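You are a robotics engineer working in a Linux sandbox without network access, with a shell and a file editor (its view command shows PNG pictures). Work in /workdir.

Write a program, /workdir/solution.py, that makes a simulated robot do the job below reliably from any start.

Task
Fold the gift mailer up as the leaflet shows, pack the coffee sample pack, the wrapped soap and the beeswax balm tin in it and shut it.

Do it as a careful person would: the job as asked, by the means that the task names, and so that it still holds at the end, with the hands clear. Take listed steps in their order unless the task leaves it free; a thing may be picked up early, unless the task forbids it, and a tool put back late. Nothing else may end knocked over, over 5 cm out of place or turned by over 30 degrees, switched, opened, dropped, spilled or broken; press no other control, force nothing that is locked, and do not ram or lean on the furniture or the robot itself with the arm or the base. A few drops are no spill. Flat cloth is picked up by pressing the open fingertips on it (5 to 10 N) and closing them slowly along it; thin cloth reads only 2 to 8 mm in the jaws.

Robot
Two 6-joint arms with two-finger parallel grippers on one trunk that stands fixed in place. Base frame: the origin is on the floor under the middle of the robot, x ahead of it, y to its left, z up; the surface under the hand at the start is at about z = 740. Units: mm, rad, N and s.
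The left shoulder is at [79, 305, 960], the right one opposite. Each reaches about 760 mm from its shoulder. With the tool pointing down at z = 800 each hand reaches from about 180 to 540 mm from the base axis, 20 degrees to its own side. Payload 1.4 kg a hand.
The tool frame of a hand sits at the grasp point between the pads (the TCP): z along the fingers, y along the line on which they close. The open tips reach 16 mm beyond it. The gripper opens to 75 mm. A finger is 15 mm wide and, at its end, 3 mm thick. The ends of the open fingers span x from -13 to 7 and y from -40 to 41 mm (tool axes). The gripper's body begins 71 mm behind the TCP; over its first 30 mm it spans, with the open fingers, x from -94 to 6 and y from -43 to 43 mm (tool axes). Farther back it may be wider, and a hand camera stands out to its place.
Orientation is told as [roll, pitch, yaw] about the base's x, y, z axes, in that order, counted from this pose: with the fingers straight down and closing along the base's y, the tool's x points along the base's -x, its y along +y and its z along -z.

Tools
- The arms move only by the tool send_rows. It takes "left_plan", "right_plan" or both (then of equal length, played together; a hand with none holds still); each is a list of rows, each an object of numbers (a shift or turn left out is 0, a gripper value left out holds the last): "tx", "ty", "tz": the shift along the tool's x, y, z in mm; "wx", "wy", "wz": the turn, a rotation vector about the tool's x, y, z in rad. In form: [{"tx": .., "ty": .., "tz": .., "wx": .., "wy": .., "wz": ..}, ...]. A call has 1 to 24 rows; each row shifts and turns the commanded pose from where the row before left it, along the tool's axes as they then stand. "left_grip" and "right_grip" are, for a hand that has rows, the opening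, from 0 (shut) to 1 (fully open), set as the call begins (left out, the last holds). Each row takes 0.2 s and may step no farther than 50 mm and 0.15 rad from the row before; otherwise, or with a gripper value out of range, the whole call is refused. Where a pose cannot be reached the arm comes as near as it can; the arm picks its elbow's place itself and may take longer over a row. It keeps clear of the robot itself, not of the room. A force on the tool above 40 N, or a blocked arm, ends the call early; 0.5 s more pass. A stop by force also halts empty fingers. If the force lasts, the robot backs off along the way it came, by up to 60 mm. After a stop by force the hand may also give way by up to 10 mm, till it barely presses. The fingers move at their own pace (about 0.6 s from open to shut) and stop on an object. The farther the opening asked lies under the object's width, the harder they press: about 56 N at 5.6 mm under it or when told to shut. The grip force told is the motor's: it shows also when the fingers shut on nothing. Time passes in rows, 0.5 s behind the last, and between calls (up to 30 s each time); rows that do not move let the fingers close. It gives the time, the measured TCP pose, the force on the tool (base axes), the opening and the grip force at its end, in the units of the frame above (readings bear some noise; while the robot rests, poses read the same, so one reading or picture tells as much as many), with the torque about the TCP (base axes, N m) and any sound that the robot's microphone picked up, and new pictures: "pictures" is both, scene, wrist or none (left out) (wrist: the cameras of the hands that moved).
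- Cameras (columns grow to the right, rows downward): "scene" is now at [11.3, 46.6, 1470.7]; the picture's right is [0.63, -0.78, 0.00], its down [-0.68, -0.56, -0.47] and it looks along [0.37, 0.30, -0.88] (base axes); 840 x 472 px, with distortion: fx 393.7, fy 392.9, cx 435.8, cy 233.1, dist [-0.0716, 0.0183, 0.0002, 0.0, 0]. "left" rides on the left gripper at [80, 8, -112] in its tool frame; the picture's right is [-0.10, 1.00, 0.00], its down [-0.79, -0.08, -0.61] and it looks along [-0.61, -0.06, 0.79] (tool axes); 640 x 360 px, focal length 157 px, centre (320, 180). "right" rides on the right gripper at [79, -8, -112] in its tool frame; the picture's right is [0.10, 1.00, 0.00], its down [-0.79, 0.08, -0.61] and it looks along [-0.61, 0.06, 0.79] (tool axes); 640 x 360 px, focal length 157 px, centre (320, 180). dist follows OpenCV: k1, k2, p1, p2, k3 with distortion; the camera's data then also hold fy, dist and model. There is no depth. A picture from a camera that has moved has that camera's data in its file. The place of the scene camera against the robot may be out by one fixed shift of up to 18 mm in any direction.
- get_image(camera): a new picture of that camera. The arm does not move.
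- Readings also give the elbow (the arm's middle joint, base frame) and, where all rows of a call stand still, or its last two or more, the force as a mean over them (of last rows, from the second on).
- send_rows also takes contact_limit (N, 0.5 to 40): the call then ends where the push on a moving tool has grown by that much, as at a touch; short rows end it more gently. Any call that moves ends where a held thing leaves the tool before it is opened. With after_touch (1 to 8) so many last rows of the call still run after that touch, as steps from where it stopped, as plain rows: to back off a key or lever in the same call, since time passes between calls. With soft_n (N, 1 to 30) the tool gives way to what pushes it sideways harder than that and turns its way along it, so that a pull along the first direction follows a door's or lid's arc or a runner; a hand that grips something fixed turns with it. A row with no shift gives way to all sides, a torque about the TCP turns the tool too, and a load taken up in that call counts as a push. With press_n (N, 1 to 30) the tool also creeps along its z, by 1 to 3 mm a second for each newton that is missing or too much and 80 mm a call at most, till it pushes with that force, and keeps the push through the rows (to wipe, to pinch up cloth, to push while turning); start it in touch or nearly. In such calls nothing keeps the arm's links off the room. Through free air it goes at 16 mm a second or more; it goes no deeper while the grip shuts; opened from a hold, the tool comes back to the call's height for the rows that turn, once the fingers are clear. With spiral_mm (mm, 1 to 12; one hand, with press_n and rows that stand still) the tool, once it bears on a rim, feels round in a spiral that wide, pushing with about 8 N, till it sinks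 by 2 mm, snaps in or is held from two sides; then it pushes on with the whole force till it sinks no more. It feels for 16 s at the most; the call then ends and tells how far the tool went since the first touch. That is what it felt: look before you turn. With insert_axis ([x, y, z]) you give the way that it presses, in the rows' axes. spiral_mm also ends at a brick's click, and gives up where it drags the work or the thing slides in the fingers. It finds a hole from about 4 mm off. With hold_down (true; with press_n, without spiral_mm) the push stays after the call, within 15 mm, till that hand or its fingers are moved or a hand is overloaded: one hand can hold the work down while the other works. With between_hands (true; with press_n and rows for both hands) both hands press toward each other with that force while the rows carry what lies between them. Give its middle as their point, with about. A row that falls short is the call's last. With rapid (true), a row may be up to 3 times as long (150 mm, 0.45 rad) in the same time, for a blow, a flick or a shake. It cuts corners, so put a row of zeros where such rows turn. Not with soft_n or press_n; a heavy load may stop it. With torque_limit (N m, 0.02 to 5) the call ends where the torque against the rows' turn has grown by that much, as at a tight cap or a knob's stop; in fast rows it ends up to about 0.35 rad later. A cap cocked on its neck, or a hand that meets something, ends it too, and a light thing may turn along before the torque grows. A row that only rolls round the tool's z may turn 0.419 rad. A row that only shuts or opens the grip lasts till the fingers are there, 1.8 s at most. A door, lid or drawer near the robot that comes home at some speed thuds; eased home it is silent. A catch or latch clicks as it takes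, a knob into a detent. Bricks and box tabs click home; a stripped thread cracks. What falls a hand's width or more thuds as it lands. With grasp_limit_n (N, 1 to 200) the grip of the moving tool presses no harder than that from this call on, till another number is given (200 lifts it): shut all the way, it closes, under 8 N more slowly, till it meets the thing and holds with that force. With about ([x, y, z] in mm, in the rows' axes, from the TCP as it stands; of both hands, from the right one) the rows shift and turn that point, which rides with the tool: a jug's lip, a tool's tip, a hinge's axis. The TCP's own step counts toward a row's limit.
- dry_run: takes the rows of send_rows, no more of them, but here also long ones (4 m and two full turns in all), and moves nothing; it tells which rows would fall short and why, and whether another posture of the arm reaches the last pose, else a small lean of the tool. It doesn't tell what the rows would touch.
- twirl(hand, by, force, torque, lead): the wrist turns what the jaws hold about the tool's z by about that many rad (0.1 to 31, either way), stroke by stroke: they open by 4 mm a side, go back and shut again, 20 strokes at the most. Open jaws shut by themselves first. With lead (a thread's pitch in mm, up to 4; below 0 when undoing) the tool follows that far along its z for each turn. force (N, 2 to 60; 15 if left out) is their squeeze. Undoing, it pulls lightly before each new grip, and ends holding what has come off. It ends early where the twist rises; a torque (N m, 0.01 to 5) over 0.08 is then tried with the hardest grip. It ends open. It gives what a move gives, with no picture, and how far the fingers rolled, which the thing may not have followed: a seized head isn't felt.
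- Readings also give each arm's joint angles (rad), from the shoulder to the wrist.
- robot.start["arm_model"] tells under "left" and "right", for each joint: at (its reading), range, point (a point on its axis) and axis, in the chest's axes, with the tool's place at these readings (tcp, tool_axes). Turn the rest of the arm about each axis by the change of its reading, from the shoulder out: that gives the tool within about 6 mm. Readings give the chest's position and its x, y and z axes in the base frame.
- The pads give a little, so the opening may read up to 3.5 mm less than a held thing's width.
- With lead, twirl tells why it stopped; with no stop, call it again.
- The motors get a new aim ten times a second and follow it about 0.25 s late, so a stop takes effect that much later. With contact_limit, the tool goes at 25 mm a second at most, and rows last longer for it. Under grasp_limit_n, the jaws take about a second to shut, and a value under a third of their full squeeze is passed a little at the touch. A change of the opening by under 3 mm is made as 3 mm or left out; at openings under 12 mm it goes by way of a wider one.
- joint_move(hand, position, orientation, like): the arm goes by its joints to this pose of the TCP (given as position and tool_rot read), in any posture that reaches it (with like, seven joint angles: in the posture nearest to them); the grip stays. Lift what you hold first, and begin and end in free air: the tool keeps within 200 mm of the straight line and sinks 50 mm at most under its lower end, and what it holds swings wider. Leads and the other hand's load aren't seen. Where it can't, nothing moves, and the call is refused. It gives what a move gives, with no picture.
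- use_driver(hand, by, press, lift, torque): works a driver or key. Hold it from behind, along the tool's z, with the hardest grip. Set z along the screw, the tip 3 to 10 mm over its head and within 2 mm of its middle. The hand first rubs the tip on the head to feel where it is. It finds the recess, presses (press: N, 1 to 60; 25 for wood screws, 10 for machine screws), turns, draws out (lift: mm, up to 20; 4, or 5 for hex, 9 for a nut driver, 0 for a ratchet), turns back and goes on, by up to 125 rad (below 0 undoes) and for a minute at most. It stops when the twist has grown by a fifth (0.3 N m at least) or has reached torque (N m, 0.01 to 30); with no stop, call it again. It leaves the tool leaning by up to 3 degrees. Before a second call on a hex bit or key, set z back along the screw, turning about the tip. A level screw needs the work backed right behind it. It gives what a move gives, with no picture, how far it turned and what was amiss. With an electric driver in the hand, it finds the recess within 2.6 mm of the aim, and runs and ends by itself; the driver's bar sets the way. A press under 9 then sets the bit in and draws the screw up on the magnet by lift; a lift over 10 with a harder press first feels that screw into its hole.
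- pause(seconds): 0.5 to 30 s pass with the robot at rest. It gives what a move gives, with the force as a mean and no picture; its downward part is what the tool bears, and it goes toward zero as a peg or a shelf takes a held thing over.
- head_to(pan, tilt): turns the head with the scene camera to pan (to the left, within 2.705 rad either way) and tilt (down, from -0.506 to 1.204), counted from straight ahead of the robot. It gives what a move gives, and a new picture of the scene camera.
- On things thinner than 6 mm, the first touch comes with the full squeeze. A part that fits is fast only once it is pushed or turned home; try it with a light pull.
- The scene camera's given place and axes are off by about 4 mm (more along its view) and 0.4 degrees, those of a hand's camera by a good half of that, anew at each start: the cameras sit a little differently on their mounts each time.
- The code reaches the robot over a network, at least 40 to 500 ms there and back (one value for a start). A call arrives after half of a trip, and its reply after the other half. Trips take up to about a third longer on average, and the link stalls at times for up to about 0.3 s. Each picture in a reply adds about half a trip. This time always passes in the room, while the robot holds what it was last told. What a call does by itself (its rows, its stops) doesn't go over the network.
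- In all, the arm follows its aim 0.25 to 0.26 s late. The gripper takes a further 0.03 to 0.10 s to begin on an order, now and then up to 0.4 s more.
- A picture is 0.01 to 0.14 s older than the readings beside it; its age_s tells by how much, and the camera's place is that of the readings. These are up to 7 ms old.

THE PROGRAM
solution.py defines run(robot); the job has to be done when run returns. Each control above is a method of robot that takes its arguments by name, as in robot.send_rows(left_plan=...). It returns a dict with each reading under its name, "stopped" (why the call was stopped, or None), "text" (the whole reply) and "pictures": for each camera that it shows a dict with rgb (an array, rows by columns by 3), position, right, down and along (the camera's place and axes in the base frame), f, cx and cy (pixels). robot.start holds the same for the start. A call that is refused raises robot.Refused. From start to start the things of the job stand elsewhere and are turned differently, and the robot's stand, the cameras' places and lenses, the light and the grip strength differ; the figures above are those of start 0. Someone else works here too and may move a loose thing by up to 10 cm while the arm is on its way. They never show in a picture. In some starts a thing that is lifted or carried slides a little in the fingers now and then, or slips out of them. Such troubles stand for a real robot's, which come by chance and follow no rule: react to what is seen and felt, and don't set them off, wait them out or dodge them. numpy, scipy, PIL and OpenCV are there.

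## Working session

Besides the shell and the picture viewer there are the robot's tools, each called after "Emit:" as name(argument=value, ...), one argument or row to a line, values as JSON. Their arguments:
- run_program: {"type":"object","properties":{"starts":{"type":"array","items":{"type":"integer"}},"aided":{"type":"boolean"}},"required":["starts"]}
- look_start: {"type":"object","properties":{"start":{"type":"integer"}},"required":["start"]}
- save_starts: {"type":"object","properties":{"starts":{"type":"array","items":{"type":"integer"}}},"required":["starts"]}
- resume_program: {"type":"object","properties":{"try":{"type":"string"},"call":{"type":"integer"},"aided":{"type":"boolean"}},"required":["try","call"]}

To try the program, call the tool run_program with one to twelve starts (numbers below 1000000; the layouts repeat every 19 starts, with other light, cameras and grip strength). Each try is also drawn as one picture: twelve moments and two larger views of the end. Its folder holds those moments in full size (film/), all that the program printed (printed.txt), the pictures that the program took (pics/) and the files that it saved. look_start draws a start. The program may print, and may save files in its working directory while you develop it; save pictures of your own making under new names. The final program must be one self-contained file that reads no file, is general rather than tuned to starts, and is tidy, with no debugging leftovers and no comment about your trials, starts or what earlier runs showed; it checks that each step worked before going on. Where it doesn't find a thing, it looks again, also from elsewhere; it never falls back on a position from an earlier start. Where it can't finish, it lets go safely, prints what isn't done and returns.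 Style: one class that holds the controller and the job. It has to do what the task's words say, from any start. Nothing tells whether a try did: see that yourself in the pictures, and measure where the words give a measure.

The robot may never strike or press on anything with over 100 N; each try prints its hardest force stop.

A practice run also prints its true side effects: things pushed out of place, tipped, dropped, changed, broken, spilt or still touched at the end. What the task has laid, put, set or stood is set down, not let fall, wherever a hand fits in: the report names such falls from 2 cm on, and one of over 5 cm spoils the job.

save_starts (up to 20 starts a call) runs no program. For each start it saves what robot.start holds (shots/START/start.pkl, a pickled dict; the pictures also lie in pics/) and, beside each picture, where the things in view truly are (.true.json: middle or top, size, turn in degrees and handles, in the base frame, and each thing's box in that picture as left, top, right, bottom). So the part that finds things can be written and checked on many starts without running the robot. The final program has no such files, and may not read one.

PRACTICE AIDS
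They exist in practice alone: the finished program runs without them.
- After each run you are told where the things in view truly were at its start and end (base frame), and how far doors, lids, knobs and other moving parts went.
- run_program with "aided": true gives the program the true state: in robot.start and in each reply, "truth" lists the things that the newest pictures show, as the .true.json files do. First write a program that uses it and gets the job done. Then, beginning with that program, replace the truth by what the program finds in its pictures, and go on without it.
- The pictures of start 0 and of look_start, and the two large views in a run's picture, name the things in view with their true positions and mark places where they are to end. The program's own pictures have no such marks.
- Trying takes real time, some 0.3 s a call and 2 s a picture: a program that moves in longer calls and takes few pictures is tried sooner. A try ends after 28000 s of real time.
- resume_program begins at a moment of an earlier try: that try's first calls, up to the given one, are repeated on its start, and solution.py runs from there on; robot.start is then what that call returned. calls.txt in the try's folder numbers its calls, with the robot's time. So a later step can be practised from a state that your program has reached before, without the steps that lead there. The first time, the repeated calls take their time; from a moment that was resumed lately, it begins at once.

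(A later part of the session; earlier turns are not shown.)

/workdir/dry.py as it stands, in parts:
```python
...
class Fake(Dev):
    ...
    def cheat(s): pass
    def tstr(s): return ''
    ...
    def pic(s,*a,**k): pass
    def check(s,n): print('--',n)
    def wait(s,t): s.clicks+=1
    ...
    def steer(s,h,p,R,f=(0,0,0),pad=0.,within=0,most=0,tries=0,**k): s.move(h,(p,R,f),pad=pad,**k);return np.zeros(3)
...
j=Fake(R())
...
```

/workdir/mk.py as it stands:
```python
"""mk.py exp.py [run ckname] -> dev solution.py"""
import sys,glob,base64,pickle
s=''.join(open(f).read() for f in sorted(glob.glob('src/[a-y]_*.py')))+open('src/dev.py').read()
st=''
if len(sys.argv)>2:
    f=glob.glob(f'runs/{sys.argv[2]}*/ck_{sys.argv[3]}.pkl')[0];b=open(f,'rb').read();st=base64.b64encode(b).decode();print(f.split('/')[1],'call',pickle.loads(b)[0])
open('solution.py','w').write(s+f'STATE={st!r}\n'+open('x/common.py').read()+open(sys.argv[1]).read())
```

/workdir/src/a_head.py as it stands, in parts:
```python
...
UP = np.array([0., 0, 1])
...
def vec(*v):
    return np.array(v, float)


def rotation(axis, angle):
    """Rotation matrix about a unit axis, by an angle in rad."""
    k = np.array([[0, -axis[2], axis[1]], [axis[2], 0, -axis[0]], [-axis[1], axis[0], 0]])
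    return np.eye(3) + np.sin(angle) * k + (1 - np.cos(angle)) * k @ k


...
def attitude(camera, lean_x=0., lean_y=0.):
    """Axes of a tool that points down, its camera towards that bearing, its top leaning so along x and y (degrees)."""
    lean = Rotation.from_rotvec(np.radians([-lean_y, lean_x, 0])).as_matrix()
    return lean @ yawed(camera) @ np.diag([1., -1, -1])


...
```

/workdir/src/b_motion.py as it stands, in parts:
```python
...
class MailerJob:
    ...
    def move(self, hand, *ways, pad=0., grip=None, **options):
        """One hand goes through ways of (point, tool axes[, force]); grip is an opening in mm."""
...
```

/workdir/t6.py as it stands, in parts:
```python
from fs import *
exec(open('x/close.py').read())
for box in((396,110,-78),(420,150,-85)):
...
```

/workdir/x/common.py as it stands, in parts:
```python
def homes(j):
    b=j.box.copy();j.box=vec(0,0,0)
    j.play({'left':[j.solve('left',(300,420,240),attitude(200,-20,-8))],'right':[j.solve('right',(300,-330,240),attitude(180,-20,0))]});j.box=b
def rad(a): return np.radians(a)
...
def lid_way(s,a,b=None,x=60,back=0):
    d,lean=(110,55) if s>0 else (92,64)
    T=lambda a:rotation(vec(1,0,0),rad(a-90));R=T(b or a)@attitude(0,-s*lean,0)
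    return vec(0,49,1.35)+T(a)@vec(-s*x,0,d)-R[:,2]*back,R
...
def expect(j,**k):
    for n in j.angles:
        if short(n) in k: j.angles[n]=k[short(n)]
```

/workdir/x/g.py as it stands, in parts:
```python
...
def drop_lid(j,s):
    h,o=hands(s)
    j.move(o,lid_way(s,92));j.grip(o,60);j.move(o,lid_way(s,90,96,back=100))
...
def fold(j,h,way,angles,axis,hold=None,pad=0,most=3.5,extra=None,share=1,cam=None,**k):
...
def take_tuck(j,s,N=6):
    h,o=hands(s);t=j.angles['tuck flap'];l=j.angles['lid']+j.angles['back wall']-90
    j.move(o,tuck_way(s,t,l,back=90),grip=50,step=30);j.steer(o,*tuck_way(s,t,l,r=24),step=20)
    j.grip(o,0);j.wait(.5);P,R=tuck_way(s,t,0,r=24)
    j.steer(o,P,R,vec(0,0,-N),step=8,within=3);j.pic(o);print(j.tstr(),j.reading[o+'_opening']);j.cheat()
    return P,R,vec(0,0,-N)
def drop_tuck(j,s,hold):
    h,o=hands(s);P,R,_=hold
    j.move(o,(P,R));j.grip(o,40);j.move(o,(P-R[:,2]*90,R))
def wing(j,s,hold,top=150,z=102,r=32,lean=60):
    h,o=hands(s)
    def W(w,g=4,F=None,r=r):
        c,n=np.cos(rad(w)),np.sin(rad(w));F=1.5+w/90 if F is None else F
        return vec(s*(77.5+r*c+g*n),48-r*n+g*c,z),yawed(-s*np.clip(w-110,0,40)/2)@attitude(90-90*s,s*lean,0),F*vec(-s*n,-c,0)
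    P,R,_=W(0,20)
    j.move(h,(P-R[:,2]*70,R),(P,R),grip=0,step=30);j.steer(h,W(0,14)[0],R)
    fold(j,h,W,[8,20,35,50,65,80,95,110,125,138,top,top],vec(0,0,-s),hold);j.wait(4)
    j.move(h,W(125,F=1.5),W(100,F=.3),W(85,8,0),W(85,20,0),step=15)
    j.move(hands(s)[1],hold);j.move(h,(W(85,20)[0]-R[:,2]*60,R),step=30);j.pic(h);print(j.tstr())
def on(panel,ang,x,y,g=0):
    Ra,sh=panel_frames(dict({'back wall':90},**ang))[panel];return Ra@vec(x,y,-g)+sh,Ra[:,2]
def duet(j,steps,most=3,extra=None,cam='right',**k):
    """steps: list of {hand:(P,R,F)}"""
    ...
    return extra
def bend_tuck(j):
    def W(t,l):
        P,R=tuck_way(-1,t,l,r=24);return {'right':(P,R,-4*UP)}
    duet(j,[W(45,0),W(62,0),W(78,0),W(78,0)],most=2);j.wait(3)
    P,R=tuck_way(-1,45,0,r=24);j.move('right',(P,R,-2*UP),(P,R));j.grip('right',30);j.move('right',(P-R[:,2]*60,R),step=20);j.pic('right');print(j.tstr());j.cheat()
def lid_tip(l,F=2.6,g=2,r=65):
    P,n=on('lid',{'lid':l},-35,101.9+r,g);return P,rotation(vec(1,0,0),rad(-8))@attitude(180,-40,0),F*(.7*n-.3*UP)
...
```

Emit:
resume_program(
  try="070_start17",
  call=445,
  aided=true,
)

```text
start 17: the program ran to its end; ended at 847 s after 63 calls; force stops 0; side effects: none; picture: runs/071_start17/film.png
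truly, at the start (base frame, mm): gift mailer middle [367.0, 133.0, 741.0], turned -81.0 degrees; coffee sample pack middle [437.0, -128.0, 756.0], turned -81.0 degrees; gift mailer inside top [371.0, 134.0, 743.0], turned -81.0 degrees; wrapped soap middle [351.0, -141.0, 756.0], turned -81.0 degrees; beeswax balm tin middle [279.0, -152.0, 756.0], turned -81.0 degrees; goods board middle [363.0, -139.0, 744.0], turned -81.0 degrees; gift mailer front wall middle [293.0, 122.0, 741.0], turned to 0.0 degrees (shut 90.0, open 0.0); gift mailer right inner wall middle [393.0, -39.0, 741.0], turned to 0.0 degrees (shut 90.0, open 0.0); gift mailer right front ear middle [310.0, 17.0, 741.0], turned to -0.0 degrees (shut 90.0, open 0.0); gift mailer right wall top middle [389.0, -10.0, 741.0], turned to -0.0 degrees (shut 90.0, open 0.0); gift mailer left front ear middle [278.0, 227.0, 741.0], turned to -0.0 degrees (shut 90.0, open 0.0); gift mailer right outer wall middle [384.0, 19.0, 741.0], turned to -0.0 degrees (shut 90.0, open 0.0); gift mailer left outer wall middle [349.0, 247.0, 741.0], turned to -0.0 degrees (shut 90.0, open 0.0); gift mailer left wall top middle [345.0, 276.0, 741.0], turned to -0.0 degrees (shut 90.0, open 0.0); gift mailer back wall middle [442.0, 144.0, 741.0], turned to -0.0 degrees (shut 90.0, open 0.0); gift mailer right back ear middle [456.0, 39.0, 741.0], turned to 0.0 degrees (shut 90.0, open 0.0)
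truly, at the end (base frame, mm): gift mailer middle [412.0, 130.0, 741.0], turned -58.0 degrees; coffee sample pack middle [387.0, 176.0, 751.0], turned -54.0 degrees; gift mailer inside top [415.0, 132.0, 743.0], turned -58.0 degrees; wrapped soap middle [444.0, 88.0, 751.0], turned -149.0 degrees; beeswax balm tin middle [410.0, 126.0, 751.0], turned -143.0 degrees; gift mailer left lid wing middle [369.0, 194.0, 807.0], turned to 88.7 degrees (shut 90.0, open 0.0); gift mailer left wall top middle [367.0, 202.0, 795.0], turned to 81.5 degrees (shut 90.0, open 0.0); gift mailer left outer wall middle [365.0, 205.0, 768.0], turned to 89.5 degrees (shut 90.0, open 0.0); gift mailer left inner wall middle [369.0, 199.0, 770.0], turned to 97.6 degrees (shut 90.0, open 0.0); goods board middle [363.0, -139.0, 744.0], turned -81.0 degrees; yellow t-shirt middle [537.0, -385.0, 773.0], its own corners (two of the hem, then the upper outer ends) [[540.0, -451.0, 741.0], [542.0, -395.0, 741.0], [635.0, -357.0, 741.0], [459.0, -443.0, 746.0]], the middle of its top edge [543.0, -303.0, 742.0], 20% lying open; gift mailer lid middle [420.0, 134.0, 822.0], turned to 52.8 degrees (shut 90.0, open 0.0); gift mailer tuck flap middle [368.0, 102.0, 850.0], turned to 35.8 degrees (shut 90.0, open 0.0); gift mailer back wall middle [453.0, 155.0, 768.0], turned to 91.3 degrees (shut 90.0, open 0.0); gift mailer front wall middle [370.0, 104.0, 768.0], turned to 90.9 degrees (shut 90.0, open 0.0); checked napkin middle [527.0, 671.0, 765.0], its own corners [[496.0, 674.0, 741.0], [556.0, 598.0, 745.0], [602.0, 674.0, 779.0], [438.0, 703.0, 742.0]], 20% lying open
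truly, parts that move: gift mailer front wall turns from 90 (shut) to 0 (open) degrees: 0 at the start, 0 to 90.9 on the way, 90.9 at the end; gift mailer right inner wall turns from 90 (shut) to 0 (open) degrees: 0 at the start, 0 to 95.1 on the way, 95.1 at the end; gift mailer right front ear turns from 90 (shut) to 0 (open) degrees: -0 at the start, -0 to 89.4 on the way, 89.4 at the end; gift mailer right wall top turns from 90 (shut) to 0 (open) degrees: -0 at the start, -0 to 84.1 on the way, 84.1 at the end; gift mailer left front ear turns from 90 (shut) to 0 (open) degrees: -0 at the start, -0 to 89.4 on the way, 89.4 at the end; gift mailer right outer wall turns from 90 (shut) to 0 (open) degrees: -0 at the start, -0 to 89.5 on the way, 89.5 at the end; gift mailer left outer wall turns from 90 (shut) to 0 (open) degrees: -0 at the start, -0 to 89.5 on the way, 89.5 at the end; gift mailer left wall top turns from 90 (shut) to 0 (open) degrees: -0 at the start, -0 to 81.5 on the way, 81.5 at the end
tf=78 llw=90 rlw=89
r [-0.6 -0.   1.7] [-0.8  1.  -4.5] box 397,109,-78 tilt 2 tf=78 llw=90 rlw=89
box 397,115,-78 bw=90 tf=44 llw=90 low=90 lwt=82 liw=98 rlw=89 row=90 rwt=84 riw=95
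checkpoint bent 458 box 397,115,-78 bw=90 tf=44 llw=90 low=90 lwt=82 liw=98 rlw=89 row=90 rwt=84 riw=95
 steer [ 35.   37.7 184.7] err [ 0.2 -1.  -0.3]
r [-3.   0.3  2.5] [ 0.  -0.2 -0.7] box 397,115,-78 bw=90 l=2 tf=44 llw=90 rlw=89
r [-2.8 -4.4  7.5] [-0.3  0.1 -2. ] box 397,114,-78 bw=91 l=8 tf=48 llw=90 rlw=89
r [-0.8 -7.7 -0. ] [-0.  -0.1 -1.5] box 397,114,-78 bw=92 l=12 tf=51 llw=90 rlw=89
r [ 1.4 -4.8 -6.1] [ 0.2 -0.5 -1.2] box 397,114,-78 l=14 tf=67 llw=90 rlw=89
r [ 1.7 -1.6 -2.7] [-0.1 -0.2 -1.9] box 397,114,-78 fw=90 l=23 tf=77 llw=90 rlw=89
 steer [-35.   32.  118.8] err [ 0.5  0.5 -0.5]
checkpoint ready 474 box 397,114,-78 fw=90 bw=91 l=23 tf=76 lfe=89 llw=90 low=90 lwt=82 liw=98 rlw=89 rwt=84
l [ 0.7 -2.8  3.3] [ 0.  -0.5 -0.5] r [ 0.   0.7 -0.5] [ 0.   0.5 -1.8] box 397,114,-77 fw=90 bw=91 l=28 tf=77 llw=90 rlw=89
l [ 0.9 -1.3  3.1] [-0.4 -1.1  0.2] r [-0.5  1.8  2. ] [-0.1  1.2 -1.7] box 398,115,-76 fw=90 bw=91 l=38 tf=82 llw=90 rlw=89
l [ 2.1 -0.6  1. ] [-0.6 -1.4  0.9] r [-3.2 -5.8 -4.3] [-0.1  1.8 -1.1] box 408,121,-66 fw=90 bw=92 l=49 tf=70 llw=90 rlw=89
l [1.3 1.5 0.8] [-0.3 -1.4  0.8] r [-3.1 -5.4 -4.3] [-1.2  2.3 -1.7] box 411,125,-62 fw=90 bw=91 l=57 tf=68 llw=90 rlw=89
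l [0.9 1.7 1.4] [-0.1 -1.2  0.8] r [-2.6 -4.5 -3.1] [-2.1  2.8 -2.3] box 412,127,-61 fw=90 bw=91 l=61 tf=67 llw=90 rlw=89
l [ 0.4  0.7 -0.1] [-0.1 -1.   1. ] r [-1.6 -6.2 -5.6] [-2.1  3.1 -2.1] box 413,128,-60 fw=90 bw=91 l=64 tf=66 llw=90 rlw=89
l [0.1 0.2 0.7] [ 0.  -0.9  0.8] r [-1.4 -6.2 -5.5] [-2.   3.1 -2.1] box 413,129,-60 fw=90 bw=91 l=69 tf=61 llw=90 rlw=89
l [ 0.1 -0.3  0.7] [-0.1 -0.9  0.8] r [-1.2 -7.2 -6.3] [-1.9  2.9 -2.1] box 414,129,-60 fw=90 bw=91 l=71 tf=60 llw=90 rlw=89
l [1.1 1.3 2.1] [-0.2 -1.2 -0.4] box 413,130,-59 fw=90 bw=91 l=75 tf=46 llw=90 rlw=89
l [ 1.   0.3 -0. ] [-0.2 -0.9 -1. ] box 413,130,-59 fw=90 bw=91 l=78 tf=46 llw=90 rlw=89
l [ 0.5 -0.3  0.8] [ 0.  -0.6 -1.3] box 413,130,-59 fw=90 bw=91 l=85 tf=46 llw=89 rlw=89
l [ 0.5 -1.3 -5.6] [-0.  -0.4 -1.5] box 413,130,-59 fw=90 bw=92 l=86 tf=37 llw=89 rlw=89
box 413,130,-59 fw=91 bw=92 l=87 tf=33 llw=89 low=90 lwt=82 liw=98 rlw=89 rwt=84 riw=95
box 412,130,-58 fw=91 bw=91 l=53 tf=36 llw=89 low=90 lwt=82 liw=98 rlw=89 rwt=84 riw=95
box 412,130,-58 fw=91 bw=91 l=53 tf=36 llw=89 low=90 lwt=82 liw=98 rlw=89 rwt=84
```

```bash
cd /workdir && python - <<'EOF'
s=open('x/close.py').read()
s=s[:s.index('def lid_tip')]+'''def lid_tip(l,F=2.6,g=2,r=38):
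    P,n=on('lid',{'lid':l},-3,101.9+r,g);return P,rotation(vec(1,0,0),rad(-8))@attitude(180,-54,0),F*(.8*n-.2*UP)
def tuck_tip(l,t,N,T=0,g=3,r=34):
    P,n=on('tuck flap',{'lid':l,'tuck flap':t},5,196.8+r,g)
    return P,rotation(vec(1,0,0),rad(np.clip((l+t-50)*.4,0,42)))@attitude(0,54,0),N*n+T*np.cross(n,vec(1,0,0))
def shut(j):
    j.cheat();P,R,_=tuck_tip(0,42,0,g=14);j.move('right',(P+[40,0,30],R),(P,R),grip=0,step=25);j.steer('right',P,R)
    x=duet(j,[{'right':tuck_tip(*a)} for a in((0,44,.3,-.2),(5,52,1,-.6),(12,62,1.8,-.8),(20,70,2.4,-.7),(28,76,2.7,-.5),(34,80,2.9,-.4))],most=2.5);expect(j,l=34,tf=80)
    P,R,_=lid_tip(33,g=14);j.move('left',(P-R[:,2]*70+[0,15,0],R),grip=0,step=30);j.steer('left',P,R);j.move('left',lid_tip(33,0),step=8)
    j.x=x;j.check('ready');shut2(j)
def shut2(j):
    x=duet(j,[{'left':lid_tip(l,a),'right':tuck_tip(l,t,b,c)} for l,t,a,b,c in((36,82,2,3,-1),(42,90,3,3.2,-1),(48,99,3.5,3.4,-.8),(53,108,3.8,3.5,-.6),(56,111,3.8,3.5,-.5),(61,111,3.8,3.5,-.5),(65,110,3.8,3.5,-.5),(69,108,4,3.3,-.5))],extra=j.x,most=2.5)
    P,R,_=tuck_tip(69,108,0);a=lid_tip(69,5);j.move('left',(a[0],a[1],a[2]+x['left']));j.move('right',(P+[0,-12,3],R),(P+[40,-40,40],R),step=12);expect(j,l=68,tf=104)
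    x=duet(j,[{'left':lid_tip(l,a)} for l,a in((70,5),(76,6),(83,6),(90,7))],extra=x,most=2.5)
    j.move('left',lid_tip(91,14),step=8);j.wait(8);j.pic('right');print(j.tstr())
    P,R,_=lid_tip(90);j.move('left',(P,R),(P+[0,0,20],R),(P+[-30,0,90],R),step=12);j.pic('right');print(j.tstr());homes(j);j.wait(10);j.pic();print(j.tstr())
'''
open('x/close.py','w').write(s)
EOF
cat x/sides.py x/pack.py x/close.py > x/g.py; cat >> x/g.py <<'EOF'
def main(j):
    shut(j)
EOF
python mk.py x/g.py 071 bent && IGN="tuck flap" python dry.py
```

```text
071_start17 call 458
HIT ['left'] [array([-16.,  32.,  97.])] (0, 'lid:finger', 0, np.float64(1.0))
-- ready
HIT ['left', 'right'] [array([-16.,  31.,  96.]), array([ 18., -43., 127.])] (-1, 'lid:finger', 0, np.float64(1.0))
HIT ['left', 'right'] [array([-16.,  27.,  94.]), array([ 18., -48., 113.])] (-1, 'lid:finger', 0, np.float64(0.0))
HIT ['left', 'right'] [array([-16.,  24.,  92.]), array([ 18., -50.,  99.])] (-1, 'lid:finger', 0, np.float64(0.0))
HIT ['left', 'right'] [array([-16.,  22.,  89.]), array([ 18., -48.,  88.])] (-1, 'lid:finger', 0, np.float64(0.0))
HIT ['left', 'right'] [array([-16.,  21.,  88.]), array([ 18., -48.,  82.])] (-1, 'lid:finger', 0, np.float64(0.0))
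HIT ['left', 'right'] [array([-16.,  19.,  85.]), array([ 18., -49.,  74.])] (-1, 'lid:finger', 0, np.float64(0.0))
HIT ['left', 'right'] [array([-16.,  17.,  83.]), array([ 18., -51.,  68.])] (-1, 'lid:finger', 0, np.float64(0.0))
HIT ['left', 'right'] [array([-16.,  16.,  80.]), array([ 18., -52.,  62.])] (-1, 'lid:finger', 0, np.float64(0.0))
HIT ['left'] [array([-16.,  16.,  80.])] (-1, 'lid:finger', 0, np.float64(0.0))
HIT ['left'] [array([-16.,  14.,  76.])] (-1, 'lid:finger', 0, np.float64(1.0))
HIT ['left'] [array([-16.,  13.,  72.])] (-1, 'lid:finger', 0, np.float64(0.0))
HIT ['left'] [array([-16.,  12.,  67.])] (-1, 'lid:finger', 0, np.float64(0.0))
HIT ['left'] [array([-16.,  12.,  66.])] (-1, 'lid:finger', 0, np.float64(0.0))
HIT ['left'] [array([-46.,  12., 157.])] (-1, 'lid:finger', 0, np.float64(0.0))
```

Emit:
resume_program(
  try="071_start17",
  call=458,
  aided=true,
)

```text
start 17: the program ran to its end; ended at 852 s after 55 calls; force stops 0; side effects: none; picture: runs/072_start17/film.png
truly, at the start (base frame, mm): gift mailer middle [367.0, 133.0, 741.0], turned -81.0 degrees; coffee sample pack middle [437.0, -128.0, 756.0], turned -81.0 degrees; gift mailer inside top [371.0, 134.0, 743.0], turned -81.0 degrees; wrapped soap middle [351.0, -141.0, 756.0], turned -81.0 degrees; beeswax balm tin middle [279.0, -152.0, 756.0], turned -81.0 degrees; goods board middle [363.0, -139.0, 744.0], turned -81.0 degrees; gift mailer front wall middle [293.0, 122.0, 741.0], turned to 0.0 degrees (shut 90.0, open 0.0); gift mailer right inner wall middle [393.0, -39.0, 741.0], turned to 0.0 degrees (shut 90.0, open 0.0); gift mailer right front ear middle [310.0, 17.0, 741.0], turned to -0.0 degrees (shut 90.0, open 0.0); gift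 mailer right wall top middle [389.0, -10.0, 741.0], turned to -0.0 degrees (shut 90.0, open 0.0); gift mailer left front ear middle [278.0, 227.0, 741.0], turned to -0.0 degrees (shut 90.0, open 0.0); gift mailer right outer wall middle [384.0, 19.0, 741.0], turned to -0.0 degrees (shut 90.0, open 0.0); gift mailer left outer wall middle [349.0, 247.0, 741.0], turned to -0.0 degrees (shut 90.0, open 0.0); gift mailer left wall top middle [345.0, 276.0, 741.0], turned to -0.0 degrees (shut 90.0, open 0.0); gift mailer back wall middle [442.0, 144.0, 741.0], turned to -0.0 degrees (shut 90.0, open 0.0); gift mailer right back ear middle [456.0, 39.0, 741.0], turned to 0.0 degrees (shut 90.0, open 0.0)
truly, at the end (base frame, mm): gift mailer middle [391.0, 112.0, 741.0], turned -81.0 degrees; coffee sample pack middle [387.0, 162.0, 751.0], turned -77.0 degrees; gift mailer inside top [395.0, 112.0, 743.0], turned -81.0 degrees; wrapped soap middle [406.0, 61.0, 751.0], turned -170.0 degrees; beeswax balm tin middle [388.0, 108.0, 751.0], turned -165.0 degrees; gift mailer left lid wing middle [377.0, 187.0, 808.0], turned to 90.2 degrees (shut 90.0, open 0.0); gift mailer left wall top middle [377.0, 196.0, 795.0], turned to 81.5 degrees (shut 90.0, open 0.0); goods board middle [363.0, -139.0, 744.0], turned -81.0 degrees; gift mailer left outer wall middle [377.0, 199.0, 768.0], turned to 89.5 degrees (shut 90.0, open 0.0); gift mailer left inner wall middle [378.0, 192.0, 770.0], turned to 97.6 degrees (shut 90.0, open 0.0); yellow t-shirt middle [537.0, -385.0, 773.0], its own corners (two of the hem, then the upper outer ends) [[540.0, -451.0, 741.0], [542.0, -395.0, 741.0], [635.0, -357.0, 741.0], [459.0, -443.0, 746.0]], the middle of its top edge [543.0, -303.0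, 742.0], 20% lying open; gift mailer tuck flap middle [340.0, 104.0, 849.0], turned to 42.4 degrees (shut 90.0, open 0.0); gift mailer lid middle [400.0, 113.0, 823.0], turned to 52.1 degrees (shut 90.0, open 0.0); gift mailer front wall middle [342.0, 104.0, 768.0], turned to 89.7 degrees (shut 90.0, open 0.0); gift mailer back wall middle [439.0, 119.0, 768.0], turned to 91.4 degrees (shut 90.0, open 0.0); checked napkin middle [527.0, 671.0, 765.0], its own corners [[496.0, 674.0, 741.0], [556.0, 598.0, 745.0], [602.0, 674.0, 779.0], [438.0, 703.0, 742.0]], 20% lying open
truly, parts that move: gift mailer front wall turns from 90 (shut) to 0 (open) degrees: 0 at the start, 0 to 89.7 on the way, 89.7 at the end; gift mailer right inner wall turns from 90 (shut) to 0 (open) degrees: 0 at the start, 0 to 95.1 on the way, 95.1 at the end; gift mailer right front ear turns from 90 (shut) to 0 (open) degrees: -0 at the start, -0 to -0 on the way, -0 at the end; gift mailer right wall top turns from 90 (shut) to 0 (open) degrees: -0 at the start, -0 to 84.1 on the way, 84.1 at the end; gift mailer left front ear turns from 90 (shut) to 0 (open) degrees: -0 at the start, -0 to 89.4 on the way, 89.4 at the end; gift mailer right outer wall turns from 90 (shut) to 0 (open) degrees: -0 at the start, -0 to 89.5 on the way, 89.5 at the end; gift mailer left outer wall turns from 90 (shut) to 0 (open) degrees: -0 at the start, -0 to 89.5 on the way, 89.5 at the end; gift mailer left wall top turns from 90 (shut) to 0 (open) degrees: -0 at the start, -0 to 81.5 on the way, 81.5 at the end
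 steer [  5.   37.7 184.7] err [-0.2 -0.   2.4]
r [-1.5 -1.2  5.8] [ 0.  -0.1 -0.4] box 397,115,-78 bw=90 l=3 tf=45 llw=90 rlw=89
r [-1.6 -3.3  0.8] [ 0.3 -0.4 -0.3] box 397,114,-78 tilt 1 bw=91 l=6 tf=45 llw=90 rlw=89
r [-1.6 -5.1 -3. ] [ 0.2 -0.4 -1. ] box 397,114,-78 tilt 1 fw=90 bw=92 l=11 tf=51 llw=90 rlw=89
r [-0.6 -5.  -2.9] [-0.2 -0.3 -1.8] box 397,114,-78 fw=90 l=20 tf=60 llw=90 rlw=89
r [ 2.6  1.6 -2.3] [-0.3 -0.3 -2. ] box 397,114,-78 fw=90 l=28 tf=70 llw=90 rlw=89
r [ 1.6  0.8 -2.5] [-0.2  0.4 -2.3] box 397,114,-78 fw=90 l=35 tf=70 llw=90 rlw=89
 steer [-3.  41.2 94.5] err [1.2 0.9 1.7]
checkpoint ready 479 box 397,114,-78 fw=90 bw=91 l=37 tf=67 lfe=89 llw=90 low=90 lwt=82 liw=98 rlw=89 rwt=84
l [2.6 0.4 5.7] [ 0.  -1.3 -1.3] r [-3.7 -6.5 -3.5] [-0.4  1.6 -2.6] box 397,114,-78 fw=90 bw=92 l=45 tf=54 llw=90 rlw=89
l [2.3 3.6 5.2] [-0.3 -2.  -1. ] r [-1.2 -5.8 -5.2] [-1.6  2.2 -2.9] box 397,115,-78 fw=90 bw=92 l=54 tf=47 llw=90 rlw=89
l [1.8 7.8 5.4] [-0.4 -1.9 -0.6] r [-1.  -4.6 -4.8] [-1.9  2.7 -2.7] box 397,115,-78 fw=90 bw=91 l=65 tf=44 llw=90 rlw=89
l [2.7 4.6 3.9] [-0.5 -1.4 -0.8] r [ -1.  -11.4 -12. ] [-1.9  3.2 -2.2] box 397,115,-78 fw=90 bw=91 l=66 tf=44 llw=90 rlw=89
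l [1.7 2.7 3.9] [-0.2 -1.  -0.9] r [ -0.8 -11.5 -13.4] [-1.7  3.2 -2.1] box 397,115,-78 fw=90 bw=92 l=68 tf=44 llw=90 rlw=89
l [1.3 1.2 3.5] [-0.3 -0.9 -1. ] r [  0.4 -13.7 -15.9] [-1.7  3.5 -1.8] box 397,115,-78 fw=90 bw=91 l=71 tf=44 llw=90 rlw=89
l [1.8 1.3 3.4] [-0.4 -0.9 -1.1] r [ -0.  -15.8 -15.9] [-1.6  3.5 -1.8] box 397,115,-78 fw=90 bw=91 l=75 tf=44 llw=90 rlw=89
l [2.  3.  3.6] [-0.4 -0.8 -1.3] r [  0.7 -15.1 -15.9] [-1.4  2.7 -1.7] box 397,115,-78 fw=90 bw=91 l=80 tf=44 llw=90 rlw=89
l [1.7 2.1 3.5] [-0.3 -1.  -2.3] box 391,112,-81 fw=90 bw=91 l=79 tf=44 llw=90 rlw=89
l [1.6 0.4 1.4] [-0.4 -0.8 -3.4] box 391,112,-81 fw=90 bw=91 l=81 tf=44 llw=90 rlw=89
l [-0.4 -5.5 -2.2] [-0.1 -0.2 -3.5] box 391,112,-81 fw=90 bw=91 l=81 tf=44 llw=90 rlw=89
l [-1.6 -8.3 -4.7] [ 0.2 -0.1 -4.9] box 391,112,-81 fw=90 bw=91 l=85 tf=43 llw=90 rlw=89
box 391,112,-81 fw=90 bw=92 l=86 tf=42 llw=90 low=90 lwt=82 liw=98 rlw=89 rwt=84 riw=95
box 391,112,-81 fw=90 l=62 tf=42 llw=90 low=90 lwt=82 liw=98 rlw=89 row=90 rwt=84 riw=95
box 391,112,-81 fw=90 l=52 tf=42 llw=90 low=90 lwt=82 liw=98 rlw=89 row=90 rwt=84
```

```bash
cd /workdir && python - <<'EOF'
s=open('x/close.py').read()
s=s.replace("def wing(j,s,hold,top=150,z=102,r=32,lean=60)","def wing(j,s,hold,top=150,z=98,r=31,lean=60)").replace("attitude(90-90*s,s*lean,0),F*vec","attitude(90-90*s,s*(lean+np.clip(w-100,0,40)*.3),0),F*vec")
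s=s[:s.index('def bend_tuck')]+'''def lid_tip(l,F=2.6,g=3,r=48):
    P,n=on('lid',{'lid':l},-3,101.9+r,g);return P,rotation(vec(1,0,0),rad(-8))@attitude(180,-54,0),F*(.7*n-.3*UP)
def tuck_tip(l,t,N,T=0,g=3,r=37,x=5):
    P,n=on('tuck flap',{'lid':l,'tuck flap':t},x,196.8+r,g)
    return P,rotation(vec(1,0,0),rad(np.clip((l+t-70)*.45,-12,42)))@attitude(0,54,0),N*n+T*np.cross(n,vec(1,0,0))
def crease_tuck(j,hold,top=116):
    W=lambda t,g=3,F=None:tuck_tip(1,t,min(1+(t-25)/12,2.2+t/80) if F is None else F,g=g,r=35,x=20)
    P,R,_=W(22,20);j.move('right',(P+[70,0,30],R),(P,R),grip=0,step=25);j.steer('right',W(25,12)[0],R)
    fold(j,'right',W,[30,42,55,68,80,92,104,top,top],vec(1,0,0),hold);j.wait(2)
    j.move('right',W(95,F=1.8),W(70,F=.3),W(58,8,0),W(55,20,0),step=15);j.move('left',hold)
    P,R,_=W(55,20);j.move('right',(P+[90,0,20],R),step=30);j.pic('right');print(j.tstr())
def shut(j):
    j.cheat();t=j.angles['tuck flap'];P,R,_=tuck_tip(0,t,0,g=16,r=14);j.move('right',(P+[40,0,30],R),(P,R),grip=0,step=25);j.steer('right',P,R)
    def W(l,dt,f): P,R,_=tuck_tip(l,t+dt,0,r=14);return {'right':(P,R,vec(0,*f))}
    x=duet(j,[W(0,8,(0,-1.5)),W(10,12,(-.6,-2.5)),W(22,12,(-.3,-2.5)),W(34,10,(0,-2.2)),W(44,10,(0,-2))],most=2);expect(j,l=44,tf=t+8)
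    P,R,_=lid_tip(43,g=14);j.move('left',(P-R[:,2]*70+[0,15,0],R),grip=0,step=30);j.steer('left',P,R)
    x=duet(j,[{'left':lid_tip(44,.5)},{'left':lid_tip(48,2.2)}],most=2.5)
    j.move('right',tuck_tip(46,t,0,g=16,r=14),tuck_tip(52,t,0,g=18),step=15)
    x=duet(j,[{'left':lid_tip(l,2.8),'right':tuck_tip(l,t,0,g=12)} for l in(52,54,54)],extra=x,most=2.5);expect(j,l=54,tf=t)
    j.x=x;j.check('ready');shut2(j)
def shut2(j):
    x=duet(j,[{'left':lid_tip(l,a),'right':tuck_tip(l,t,b,c)} for l,t,a,b,c in((54,70,2.4,.6,0),(54,82,1.8,1.4,-.3),(54,94,1.8,2.2,-.3),(54,104,2,2.9,-.2),(55,112,2.4,3.4,0),(59,112,2.6,3.4,0),(64,111,2.6,3.4,0),(68,109,2.8,3.3,0))],extra=j.x,most=2.5)
    P,R,_=tuck_tip(68,108,0);a=lid_tip(68,3.5);j.move('left',(a[0],a[1],a[2]+x['left']));j.move('right',(P+[0,-12,3],R),(P+[40,-40,40],R),step=12);expect(j,l=68,tf=104)
    x=duet(j,[{'left':lid_tip(l,a)} for l,a in((70,4),(76,4.5),(83,4.5),(90,5))],extra=x,most=2.5)
    j.move('left',lid_tip(91,12),step=8);j.wait(8);j.pic('right');print(j.tstr())
    P,R,_=lid_tip(90);j.move('left',(P,R),(P+[0,0,20],R),(P+[-30,0,90],R),step=12);j.pic('right');print(j.tstr());homes(j);j.wait(10);j.pic();print(j.tstr())
'''
s=s.replace("j.cam or","cam or")
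open('x/close.py','w').write(s)
EOF
cat x/sides.py x/pack.py x/close.py > x/g.py; cat >> x/g.py <<'EOF'
def main(j):
    hold=(*lid_way(1,92),vec(0,0,-6));wing(j,1,hold);expect(j,rlw=88);crease_tuck(j,hold);expect(j,tf=62);j.cheat();j.check('creased')
    hold=take_tuck(j,-1);drop_lid(j,1);wing(j,-1,hold);expect(j,llw=88);drop_tuck(j,-1,hold);j.pic('right');j.check('wings');shut(j)
EOF
python mk.py x/g.py 069 held && python dry.py | grep -v "wing:finger"
```

```text
069_start17 call 365
REACH right [ 90.   53.3 219.7] -24 [ 25.  66.  14.  93.  35. -67.]
REACH right [ 20.   53.3 189.7] -17 [ 33.  70.  14.  79.  37. -55.]
REACH right [ 20.   44.  186.4] -1 [ 33.  65.  23.  74.  37. -54.]
HIT ['right', 'left'] [array([ 33.,  35., 191.]), array([-73.,  45., 121.])] (-1, 'tuck flap:finger', 0, np.float64(1.0))
HIT ['right', 'left'] [array([ 33.,  29., 187.]), array([-73.,  45., 121.])] (-1, 'tuck flap:finger', 0, np.float64(0.0))
HIT ['right', 'left'] [array([ 33.,  22., 182.]), array([-73.,  45., 121.])] (-1, 'tuck flap:finger', 0, np.float64(0.0))
HIT ['right', 'left'] [array([ 33.,  16., 175.]), array([-73.,  45., 121.])] (-1, 'tuck flap:finger', 0, np.float64(0.0))
HIT ['right', 'left'] [array([ 33.,  13., 168.]), array([-73.,  45., 121.])] (-1, 'tuck flap:finger', 0, np.float64(0.0))
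HIT ['right', 'left'] [array([ 33.,  10., 161.]), array([-73.,  45., 121.])] (-1, 'tuck flap:finger', 0, np.float64(0.0))
HIT ['right', 'left'] [array([ 33.,  10., 153.]), array([-73.,  45., 121.])] (-1, 'tuck flap:finger', 0, np.float64(0.0))
HIT ['right', 'left'] [array([ 33.,  11., 146.]), array([-73.,  45., 121.])] (-1, 'tuck flap:finger', 0, np.float64(0.7))
HIT ['right', 'left'] [array([ 33.,  11., 146.]), array([-73.,  45., 121.])] (-1, 'tuck flap:finger', 0, np.float64(0.0))
HIT ['right'] [array([ 33.,  31., 196.])] (-1, 'tuck flap:finger', 0, np.float64(0.0))
HIT ['right'] [array([123.,  31., 216.])] (0, 'tuck flap:finger', 0, np.float64(0.0))
-- creased
HIT ['right'] [array([ 52.,  18., 165.])] (-1, 'tuck flap:finger', 0, np.float64(0.0))
-- wings
HIT ['right'] [array([ 18.,  18., 163.])] (-1, 'tuck flap:finger', 0, np.float64(0.5))
HIT ['right'] [array([ 18.,  -3., 154.])] (-1, 'tuck flap:finger', 0, np.float64(0.0))
HIT ['right'] [array([ 18., -21., 142.])] (-1, 'tuck flap:finger', 0, np.float64(0.0))
GUARD ['left'] [array([-3. , 27.5, 99.9])] arm -2 platform 204
GUARD ['left'] [array([-3. , 18.8, 91.8])] arm 2 platform 193
HIT ['left'] [array([-16.,  18.,  99.])] (-1, 'lid:finger', 0, np.float64(1.0))
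HIT ['left', 'right'] [array([-16.,  15.,  97.]), array([ 18., -68., 119.])] (-1, 'lid:finger', 0, np.float64(0.0))
HIT ['left', 'right'] [array([-16.,  14.,  95.]), array([ 18., -70., 115.])] (-1, 'lid:finger', 0, np.float64(0.0))
HIT ['left', 'right'] [array([-16.,  14.,  95.]), array([ 18., -70., 115.])] (-1, 'lid:finger', 0, np.float64(0.0))
-- ready
HIT ['left', 'right'] [array([-16.,  14.,  95.]), array([ 18., -61.,  95.])] (-1, 'tuck flap:finger', 0, np.float64(1.0))
GUARD ['left', 'right'] [array([-3. , 12.7, 86. ]), array([  5. , -56.6,  86.4])] arm 7 platform 84
HIT ['left', 'right'] [array([-16.,  14.,  95.]), array([ 18., -56.,  89.])] (-1, 'tuck flap:finger', 0, np.float64(0.0))
GUARD ['left', 'right'] [array([-3. , 12.7, 86. ]), array([  5. , -51.1,  81. ])] arm 7 platform 84
HIT ['left', 'right'] [array([-16.,  14.,  95.]), array([ 18., -52.,  85.])] (-1, 'tuck flap:finger', 0, np.float64(0.0))
HIT ['left', 'right'] [array([-16.,  13.,  95.]), array([ 18., -48.,  81.])] (-1, 'tuck flap:finger', 0, np.float64(0.0))
HIT ['left', 'right'] [array([-16.,  11.,  92.]), array([ 18., -49.,  74.])] (-1, 'tuck flap:finger', 0, np.float64(0.0))
HIT ['left', 'right'] [array([-16.,   9.,  89.]), array([ 18., -50.,  66.])] (-1, 'lid:finger', 0, np.float64(1.0))
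HIT ['left', 'right'] [array([-16.,   7.,  86.]), array([ 18., -52.,  60.])] (-1, 'lid:finger', 0, np.float64(0.0))
HIT ['left'] [array([-16.,   7.,  86.])] (-1, 'lid:finger', 0, np.float64(0.0))
HIT ['right'] [array([ 58., -92., 100.])] (-1, 'tuck flap:finger', 0, np.float64(0.0))
GUARD ['right'] [array([ 45. , -85.9,  93.2])] arm -1 platform 46
HIT ['left'] [array([-16.,   5.,  79.])] (0, 'lid:finger', 0, np.float64(1.0))
HIT ['left'] [array([-16.,   3.,  74.])] (-1, 'lid:finger', 0, np.float64(1.0))
HIT ['left'] [array([-16.,   2.,  68.])] (-1, 'lid:finger', 0, np.float64(0.0))
HIT ['left'] [array([-16.,   2.,  67.])] (-1, 'lid:finger', 0, np.float64(0.0))
HIT ['left'] [array([-46.,   2., 158.])] (-1, 'lid:finger', 0, np.float64(0.0))
```

```bash
cd /workdir && sed -i "s/{'lid':l},-3,101.9+r,g);return P,rotation(vec(1,0,0),rad(-8))@attitude(180,-54,0)/{'lid':l},-7,101.9+r,g);return P,rotation(vec(1,0,0),rad(-12))@attitude(180,-60,0)/; s/g=3,r=37,x=5/g=3,r=37,x=7/; s/np.clip((l+t-70)\*.45,-12,42)))@attitude(0,54,0)/np.clip((l+t-60)*.45,5,42)))@attitude(0,60,0)/; s/(P+\[70,0,30\],R),(P,R),grip=0,step=25);j.steer('right',W(25,12)/(P+[80,0,5],R),(P,R),grip=0,step=25);j.steer('right',W(25,12)/; s/(P+\[40,-40,40\],R),step=12/(P+[60,-30,10],R),step=12/" x/close.py; cat x/sides.py x/pack.py x/close.py > x/g.py; cat >> x/g.py <<'EOF'
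def main(j):
    hold=(*lid_way(1,92),vec(0,0,-6));wing(j,1,hold);expect(j,rlw=88);crease_tuck(j,hold);expect(j,tf=62);j.cheat();j.check('creased')
    hold=take_tuck(j,-1);drop_lid(j,1);wing(j,-1,hold);expect(j,llw=88);drop_tuck(j,-1,hold);j.pic('right');j.check('wings');shut(j)
EOF
python mk.py x/g.py 069 held && python dry.py | grep -v ":finger"
```

```text
069_start17 call 365
-- creased
-- wings
GUARD ['left'] [array([-7. , 27.5, 99.9])] arm 0 platform 205
GUARD ['left'] [array([-7. , 18.8, 91.8])] arm 0 platform 194
-- ready
GUARD ['left', 'right'] [array([-7. , 12.7, 86. ]), array([  7. , -56.6,  86.4])] arm 5 platform 81
GUARD ['left', 'right'] [array([-7. , 12.7, 86. ]), array([  7. , -51.1,  81. ])] arm 4 platform 80
GUARD ['left', 'right'] [array([-7. , 12.7, 86. ]), array([  7. , -45.7,  77.4])] arm 4 platform 77
GUARD ['right'] [array([ 67. , -75.9,  63.2])] arm -5 platform 50
```

Emit:
resume_program(
  try="069_start17",
  call=365,
  aided=true,
)

```text
start 17: the program ran to its end; ended at 870 s after 172 calls; force stops 0; side effects: none; picture: runs/073_start17/film.png
truly, at the start (base frame, mm): gift mailer middle [367.0, 133.0, 741.0], turned -81.0 degrees; coffee sample pack middle [437.0, -128.0, 756.0], turned -81.0 degrees; gift mailer inside top [371.0, 134.0, 743.0], turned -81.0 degrees; wrapped soap middle [351.0, -141.0, 756.0], turned -81.0 degrees; beeswax balm tin middle [279.0, -152.0, 756.0], turned -81.0 degrees; goods board middle [363.0, -139.0, 744.0], turned -81.0 degrees; gift mailer front wall middle [293.0, 122.0, 741.0], turned to 0.0 degrees (shut 90.0, open 0.0); gift mailer right inner wall middle [393.0, -39.0, 741.0], turned to 0.0 degrees (shut 90.0, open 0.0); gift mailer right front ear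 middle [310.0, 17.0, 741.0], turned to -0.0 degrees (shut 90.0, open 0.0); gift mailer right wall top middle [389.0, -10.0, 741.0], turned to -0.0 degrees (shut 90.0, open 0.0); gift mailer left front ear middle [278.0, 227.0, 741.0], turned to -0.0 degrees (shut 90.0, open 0.0); gift mailer right outer wall middle [384.0, 19.0, 741.0], turned to -0.0 degrees (shut 90.0, open 0.0); gift mailer left outer wall middle [349.0, 247.0, 741.0], turned to -0.0 degrees (shut 90.0, open 0.0); gift mailer left wall top middle [345.0, 276.0, 741.0], turned to -0.0 degrees (shut 90.0, open 0.0); gift mailer back wall middle [442.0, 144.0, 741.0], turned to -0.0 degrees (shut 90.0, open 0.0); gift mailer right back ear middle [456.0, 39.0, 741.0], turned to 0.0 degrees (shut 90.0, open 0.0)
truly, at the end (base frame, mm): gift mailer middle [408.0, 116.0, 741.0], turned -77.0 degrees; coffee sample pack middle [397.0, 164.0, 751.0], turned -71.0 degrees; wrapped soap middle [426.0, 65.0, 751.0], turned -167.0 degrees; beeswax balm tin middle [405.0, 112.0, 751.0], turned -161.0 degrees; gift mailer left lid wing middle [389.0, 189.0, 807.0], turned to 92.4 degrees (shut 90.0, open 0.0); gift mailer left wall top middle [389.0, 199.0, 795.0], turned to 81.6 degrees (shut 90.0, open 0.0); gift mailer left outer wall middle [388.0, 202.0, 768.0], turned to 89.5 degrees (shut 90.0, open 0.0); goods board middle [363.0, -139.0, 744.0], turned -81.0 degrees; gift mailer left inner wall middle [390.0, 195.0, 770.0], turned to 97.6 degrees (shut 90.0, open 0.0); yellow t-shirt middle [537.0, -385.0, 773.0], its own corners (two of the hem, then the upper outer ends) [[540.0, -451.0, 741.0], [542.0, -395.0, 741.0], [635.0, -357.0, 741.0], [459.0, -443.0, 746.0]], the middle of its top edge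 [543.0, -303.0, 742.0], 20% lying open; gift mailer tuck flap middle [358.0, 104.0, 849.0], turned to 39.5 degrees (shut 90.0, open 0.0); gift mailer lid middle [417.0, 118.0, 822.0], turned to 52.5 degrees (shut 90.0, open 0.0); gift mailer front wall middle [361.0, 105.0, 768.0], turned to 90.7 degrees (shut 90.0, open 0.0); gift mailer back wall middle [455.0, 127.0, 768.0], turned to 91.3 degrees (shut 90.0, open 0.0); checked napkin middle [527.0, 671.0, 765.0], its own corners [[496.0, 674.0, 741.0], [556.0, 598.0, 745.0], [602.0, 674.0, 779.0], [438.0, 703.0, 742.0]], 20% lying open; gift mailer right lid wing middle [423.0, 40.0, 807.0], turned to 90.5 degrees (shut 90.0, open 0.0)
truly, parts that move: gift mailer front wall turns from 90 (shut) to 0 (open) degrees: 0 at the start, 0 to 90.7 on the way, 90.7 at the end; gift mailer right inner wall turns from 90 (shut) to 0 (open) degrees: 0 at the start, 0 to 95.1 on the way, 95.1 at the end; gift mailer right front ear turns from 90 (shut) to 0 (open) degrees: -0 at the start, -0 to -0 on the way, -0 at the end; gift mailer right wall top turns from 90 (shut) to 0 (open) degrees: -0 at the start, -0 to 84.1 on the way, 84.1 at the end; gift mailer left front ear turns from 90 (shut) to 0 (open) degrees: -0 at the start, -0 to 89.4 on the way, 89.4 at the end; gift mailer right outer wall turns from 90 (shut) to 0 (open) degrees: -0 at the start, -0 to 89.5 on the way, 89.5 at the end; gift mailer left outer wall turns from 90 (shut) to 0 (open) degrees: -0 at the start, -0 to 89.5 on the way, 89.5 at the end; gift mailer left wall top turns from 90 (shut) to 0 (open) degrees: -0 at the start, -0 to 81.6 on the way, 81.6 at the end
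=9 tf=42 llw=94 rlw=91
r [  2.1  -7.5 -10.6] [ 0.5 -1.1 -0.6] box 361,104,-84 bw=92 l=13 tf=42 llw=94 rlw=90
r [  6.7  -6.3 -17.8] [ 0.2 -1.3 -1.6] box 361,104,-84 fw=90 bw=92 l=22 tf=42 llw=94 rlw=90
 steer [-7.  27.5 99.8] err [-0.5  0.3  1.1]
l [2.7 1.9 4. ] [ 0.  -0.3 -0.4] box 361,104,-84 fw=90 bw=92 l=22 tf=42 llw=94 rlw=90
l [3.7 5.  6.7] [ 0.3 -0.9 -1.3] box 361,104,-84 fw=90 bw=92 l=24 tf=42 llw=94 rlw=90
l [2.7 7.9 7.5] [ 0.6 -0.7 -1. ] r [  3.7 -14.2 -18.9] [0. 0. 0.] box 338,104,-81 fw=90 bw=92 l=23 tf=42 llw=94 rlw=90
l [1.9 2.9 5.2] [ 0.3 -0.2 -0.1] r [  7.3 -10.6 -19.3] [-1.1 -0.1 -2.2] box 338,104,-81 fw=90 bw=92 l=27 tf=42 llw=94 rlw=90
l [1.9 3.5 5.6] [ 0.  -0.3 -0.1] r [  6.  -10.3 -18.3] [-0.9 -0.  -2.3] box 338,104,-81 fw=90 bw=92 l=28 tf=42 llw=94 rlw=90
checkpoint ready 503 box 338,104,-81 fw=90 bw=92 l=28 tf=42 llw=94 low=90 lwt=82 liw=98 rlw=90 rwt=84 riw=95
l [0.9 4.1 4.9] [-0.2 -0.3  0.3] r [ 14.7  -0.7 -20.2] [-0.8  0.4 -2.9] box 363,108,-83 fw=90 bw=91 l=57 tf=43 llw=94 rlw=90
l [1.2 3.1 4.2] [-0.6 -0.1  0.8] r [-3.1 -0.2  3.4] [-0.2  1.9 -3.2] box 383,110,-81 fw=90 bw=91 l=73 tf=43 llw=94 rlw=90
l [1.2 3.2 4.2] [-0.7 -0.2  0.8] r [-6.1 -5.   2.1] [-0.6  2.6 -3.1] box 395,112,-79 fw=90 bw=91 l=76 tf=43 llw=94 rlw=90
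l [1.4 2.9 4.3] [-0.7 -0.3  0.6] r [-4.3 -5.6 -0.8] [-1.4  3.  -2.9] box 401,114,-77 fw=90 bw=91 l=77 tf=43 llw=94 rlw=90
l [1.7 3.1 4.8] [-0.7 -0.4  0.2] r [-1.3 -8.4 -5.2] [-1.8  3.3 -2.5] box 408,115,-77 fw=90 bw=91 l=76 tf=43 llw=94 rlw=90
l [2.9 3.3 3.9] [-0.7 -0.4 -0. ] r [-0.6 -8.4 -6.2] [-1.2  2.  -1.9] box 408,116,-77 fw=90 bw=91 l=80 tf=43 llw=94 rlw=90
l [1.7 1.2 2.6] [-0.2 -0.1 -0. ] r [ 0.5 -7.7 -8.4] [-0.7  1.2 -1.3] box 408,116,-77 fw=90 bw=91 l=83 tf=43 llw=93 rlw=90
l [1.5 1.9 2.1] [-0.1 -0.1 -0.3] r [  1.2  -8.2 -10.5] [-0.6  1.2 -1.4] box 408,116,-77 fw=90 bw=91 l=85 tf=43 llw=93 rlw=90
l [ 1.2 -0.2  2.3] [ 0.1 -0.2 -1.5] box 408,116,-77 fw=90 bw=91 l=79 tf=50 llw=93 rlw=90
l [ 1.7 -1.5  0.9] [ 0.1 -0.2 -2. ] box 408,116,-77 fw=90 bw=91 l=82 tf=50 llw=93 rlw=90
l [-0.9 -2.9 -1.8] [ 0.6  0.  -2.1] box 408,116,-77 fw=90 bw=91 l=85 tf=50 llw=93 rlw=90
l [-4.8 -9.6 -6.6] [ 0.6  0.2 -2.9] box 408,116,-77 fw=90 bw=91 l=85 tf=47 llw=93 rlw=90
box 408,116,-77 fw=91 bw=92 l=86 tf=40 llw=92 low=90 lwt=82 liw=98 rlw=90 rwt=84 riw=95
box 408,116,-77 fw=91 l=52 tf=40 llw=92 low=90 lwt=82 liw=98 rlw=90 row=90 rwt=84 riw=95
box 408,116,-77 fw=91 l=52 tf=40 llw=92 low=90 lwt=82 liw=98 rlw=90 row=90 rwt=84 riw=95
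```

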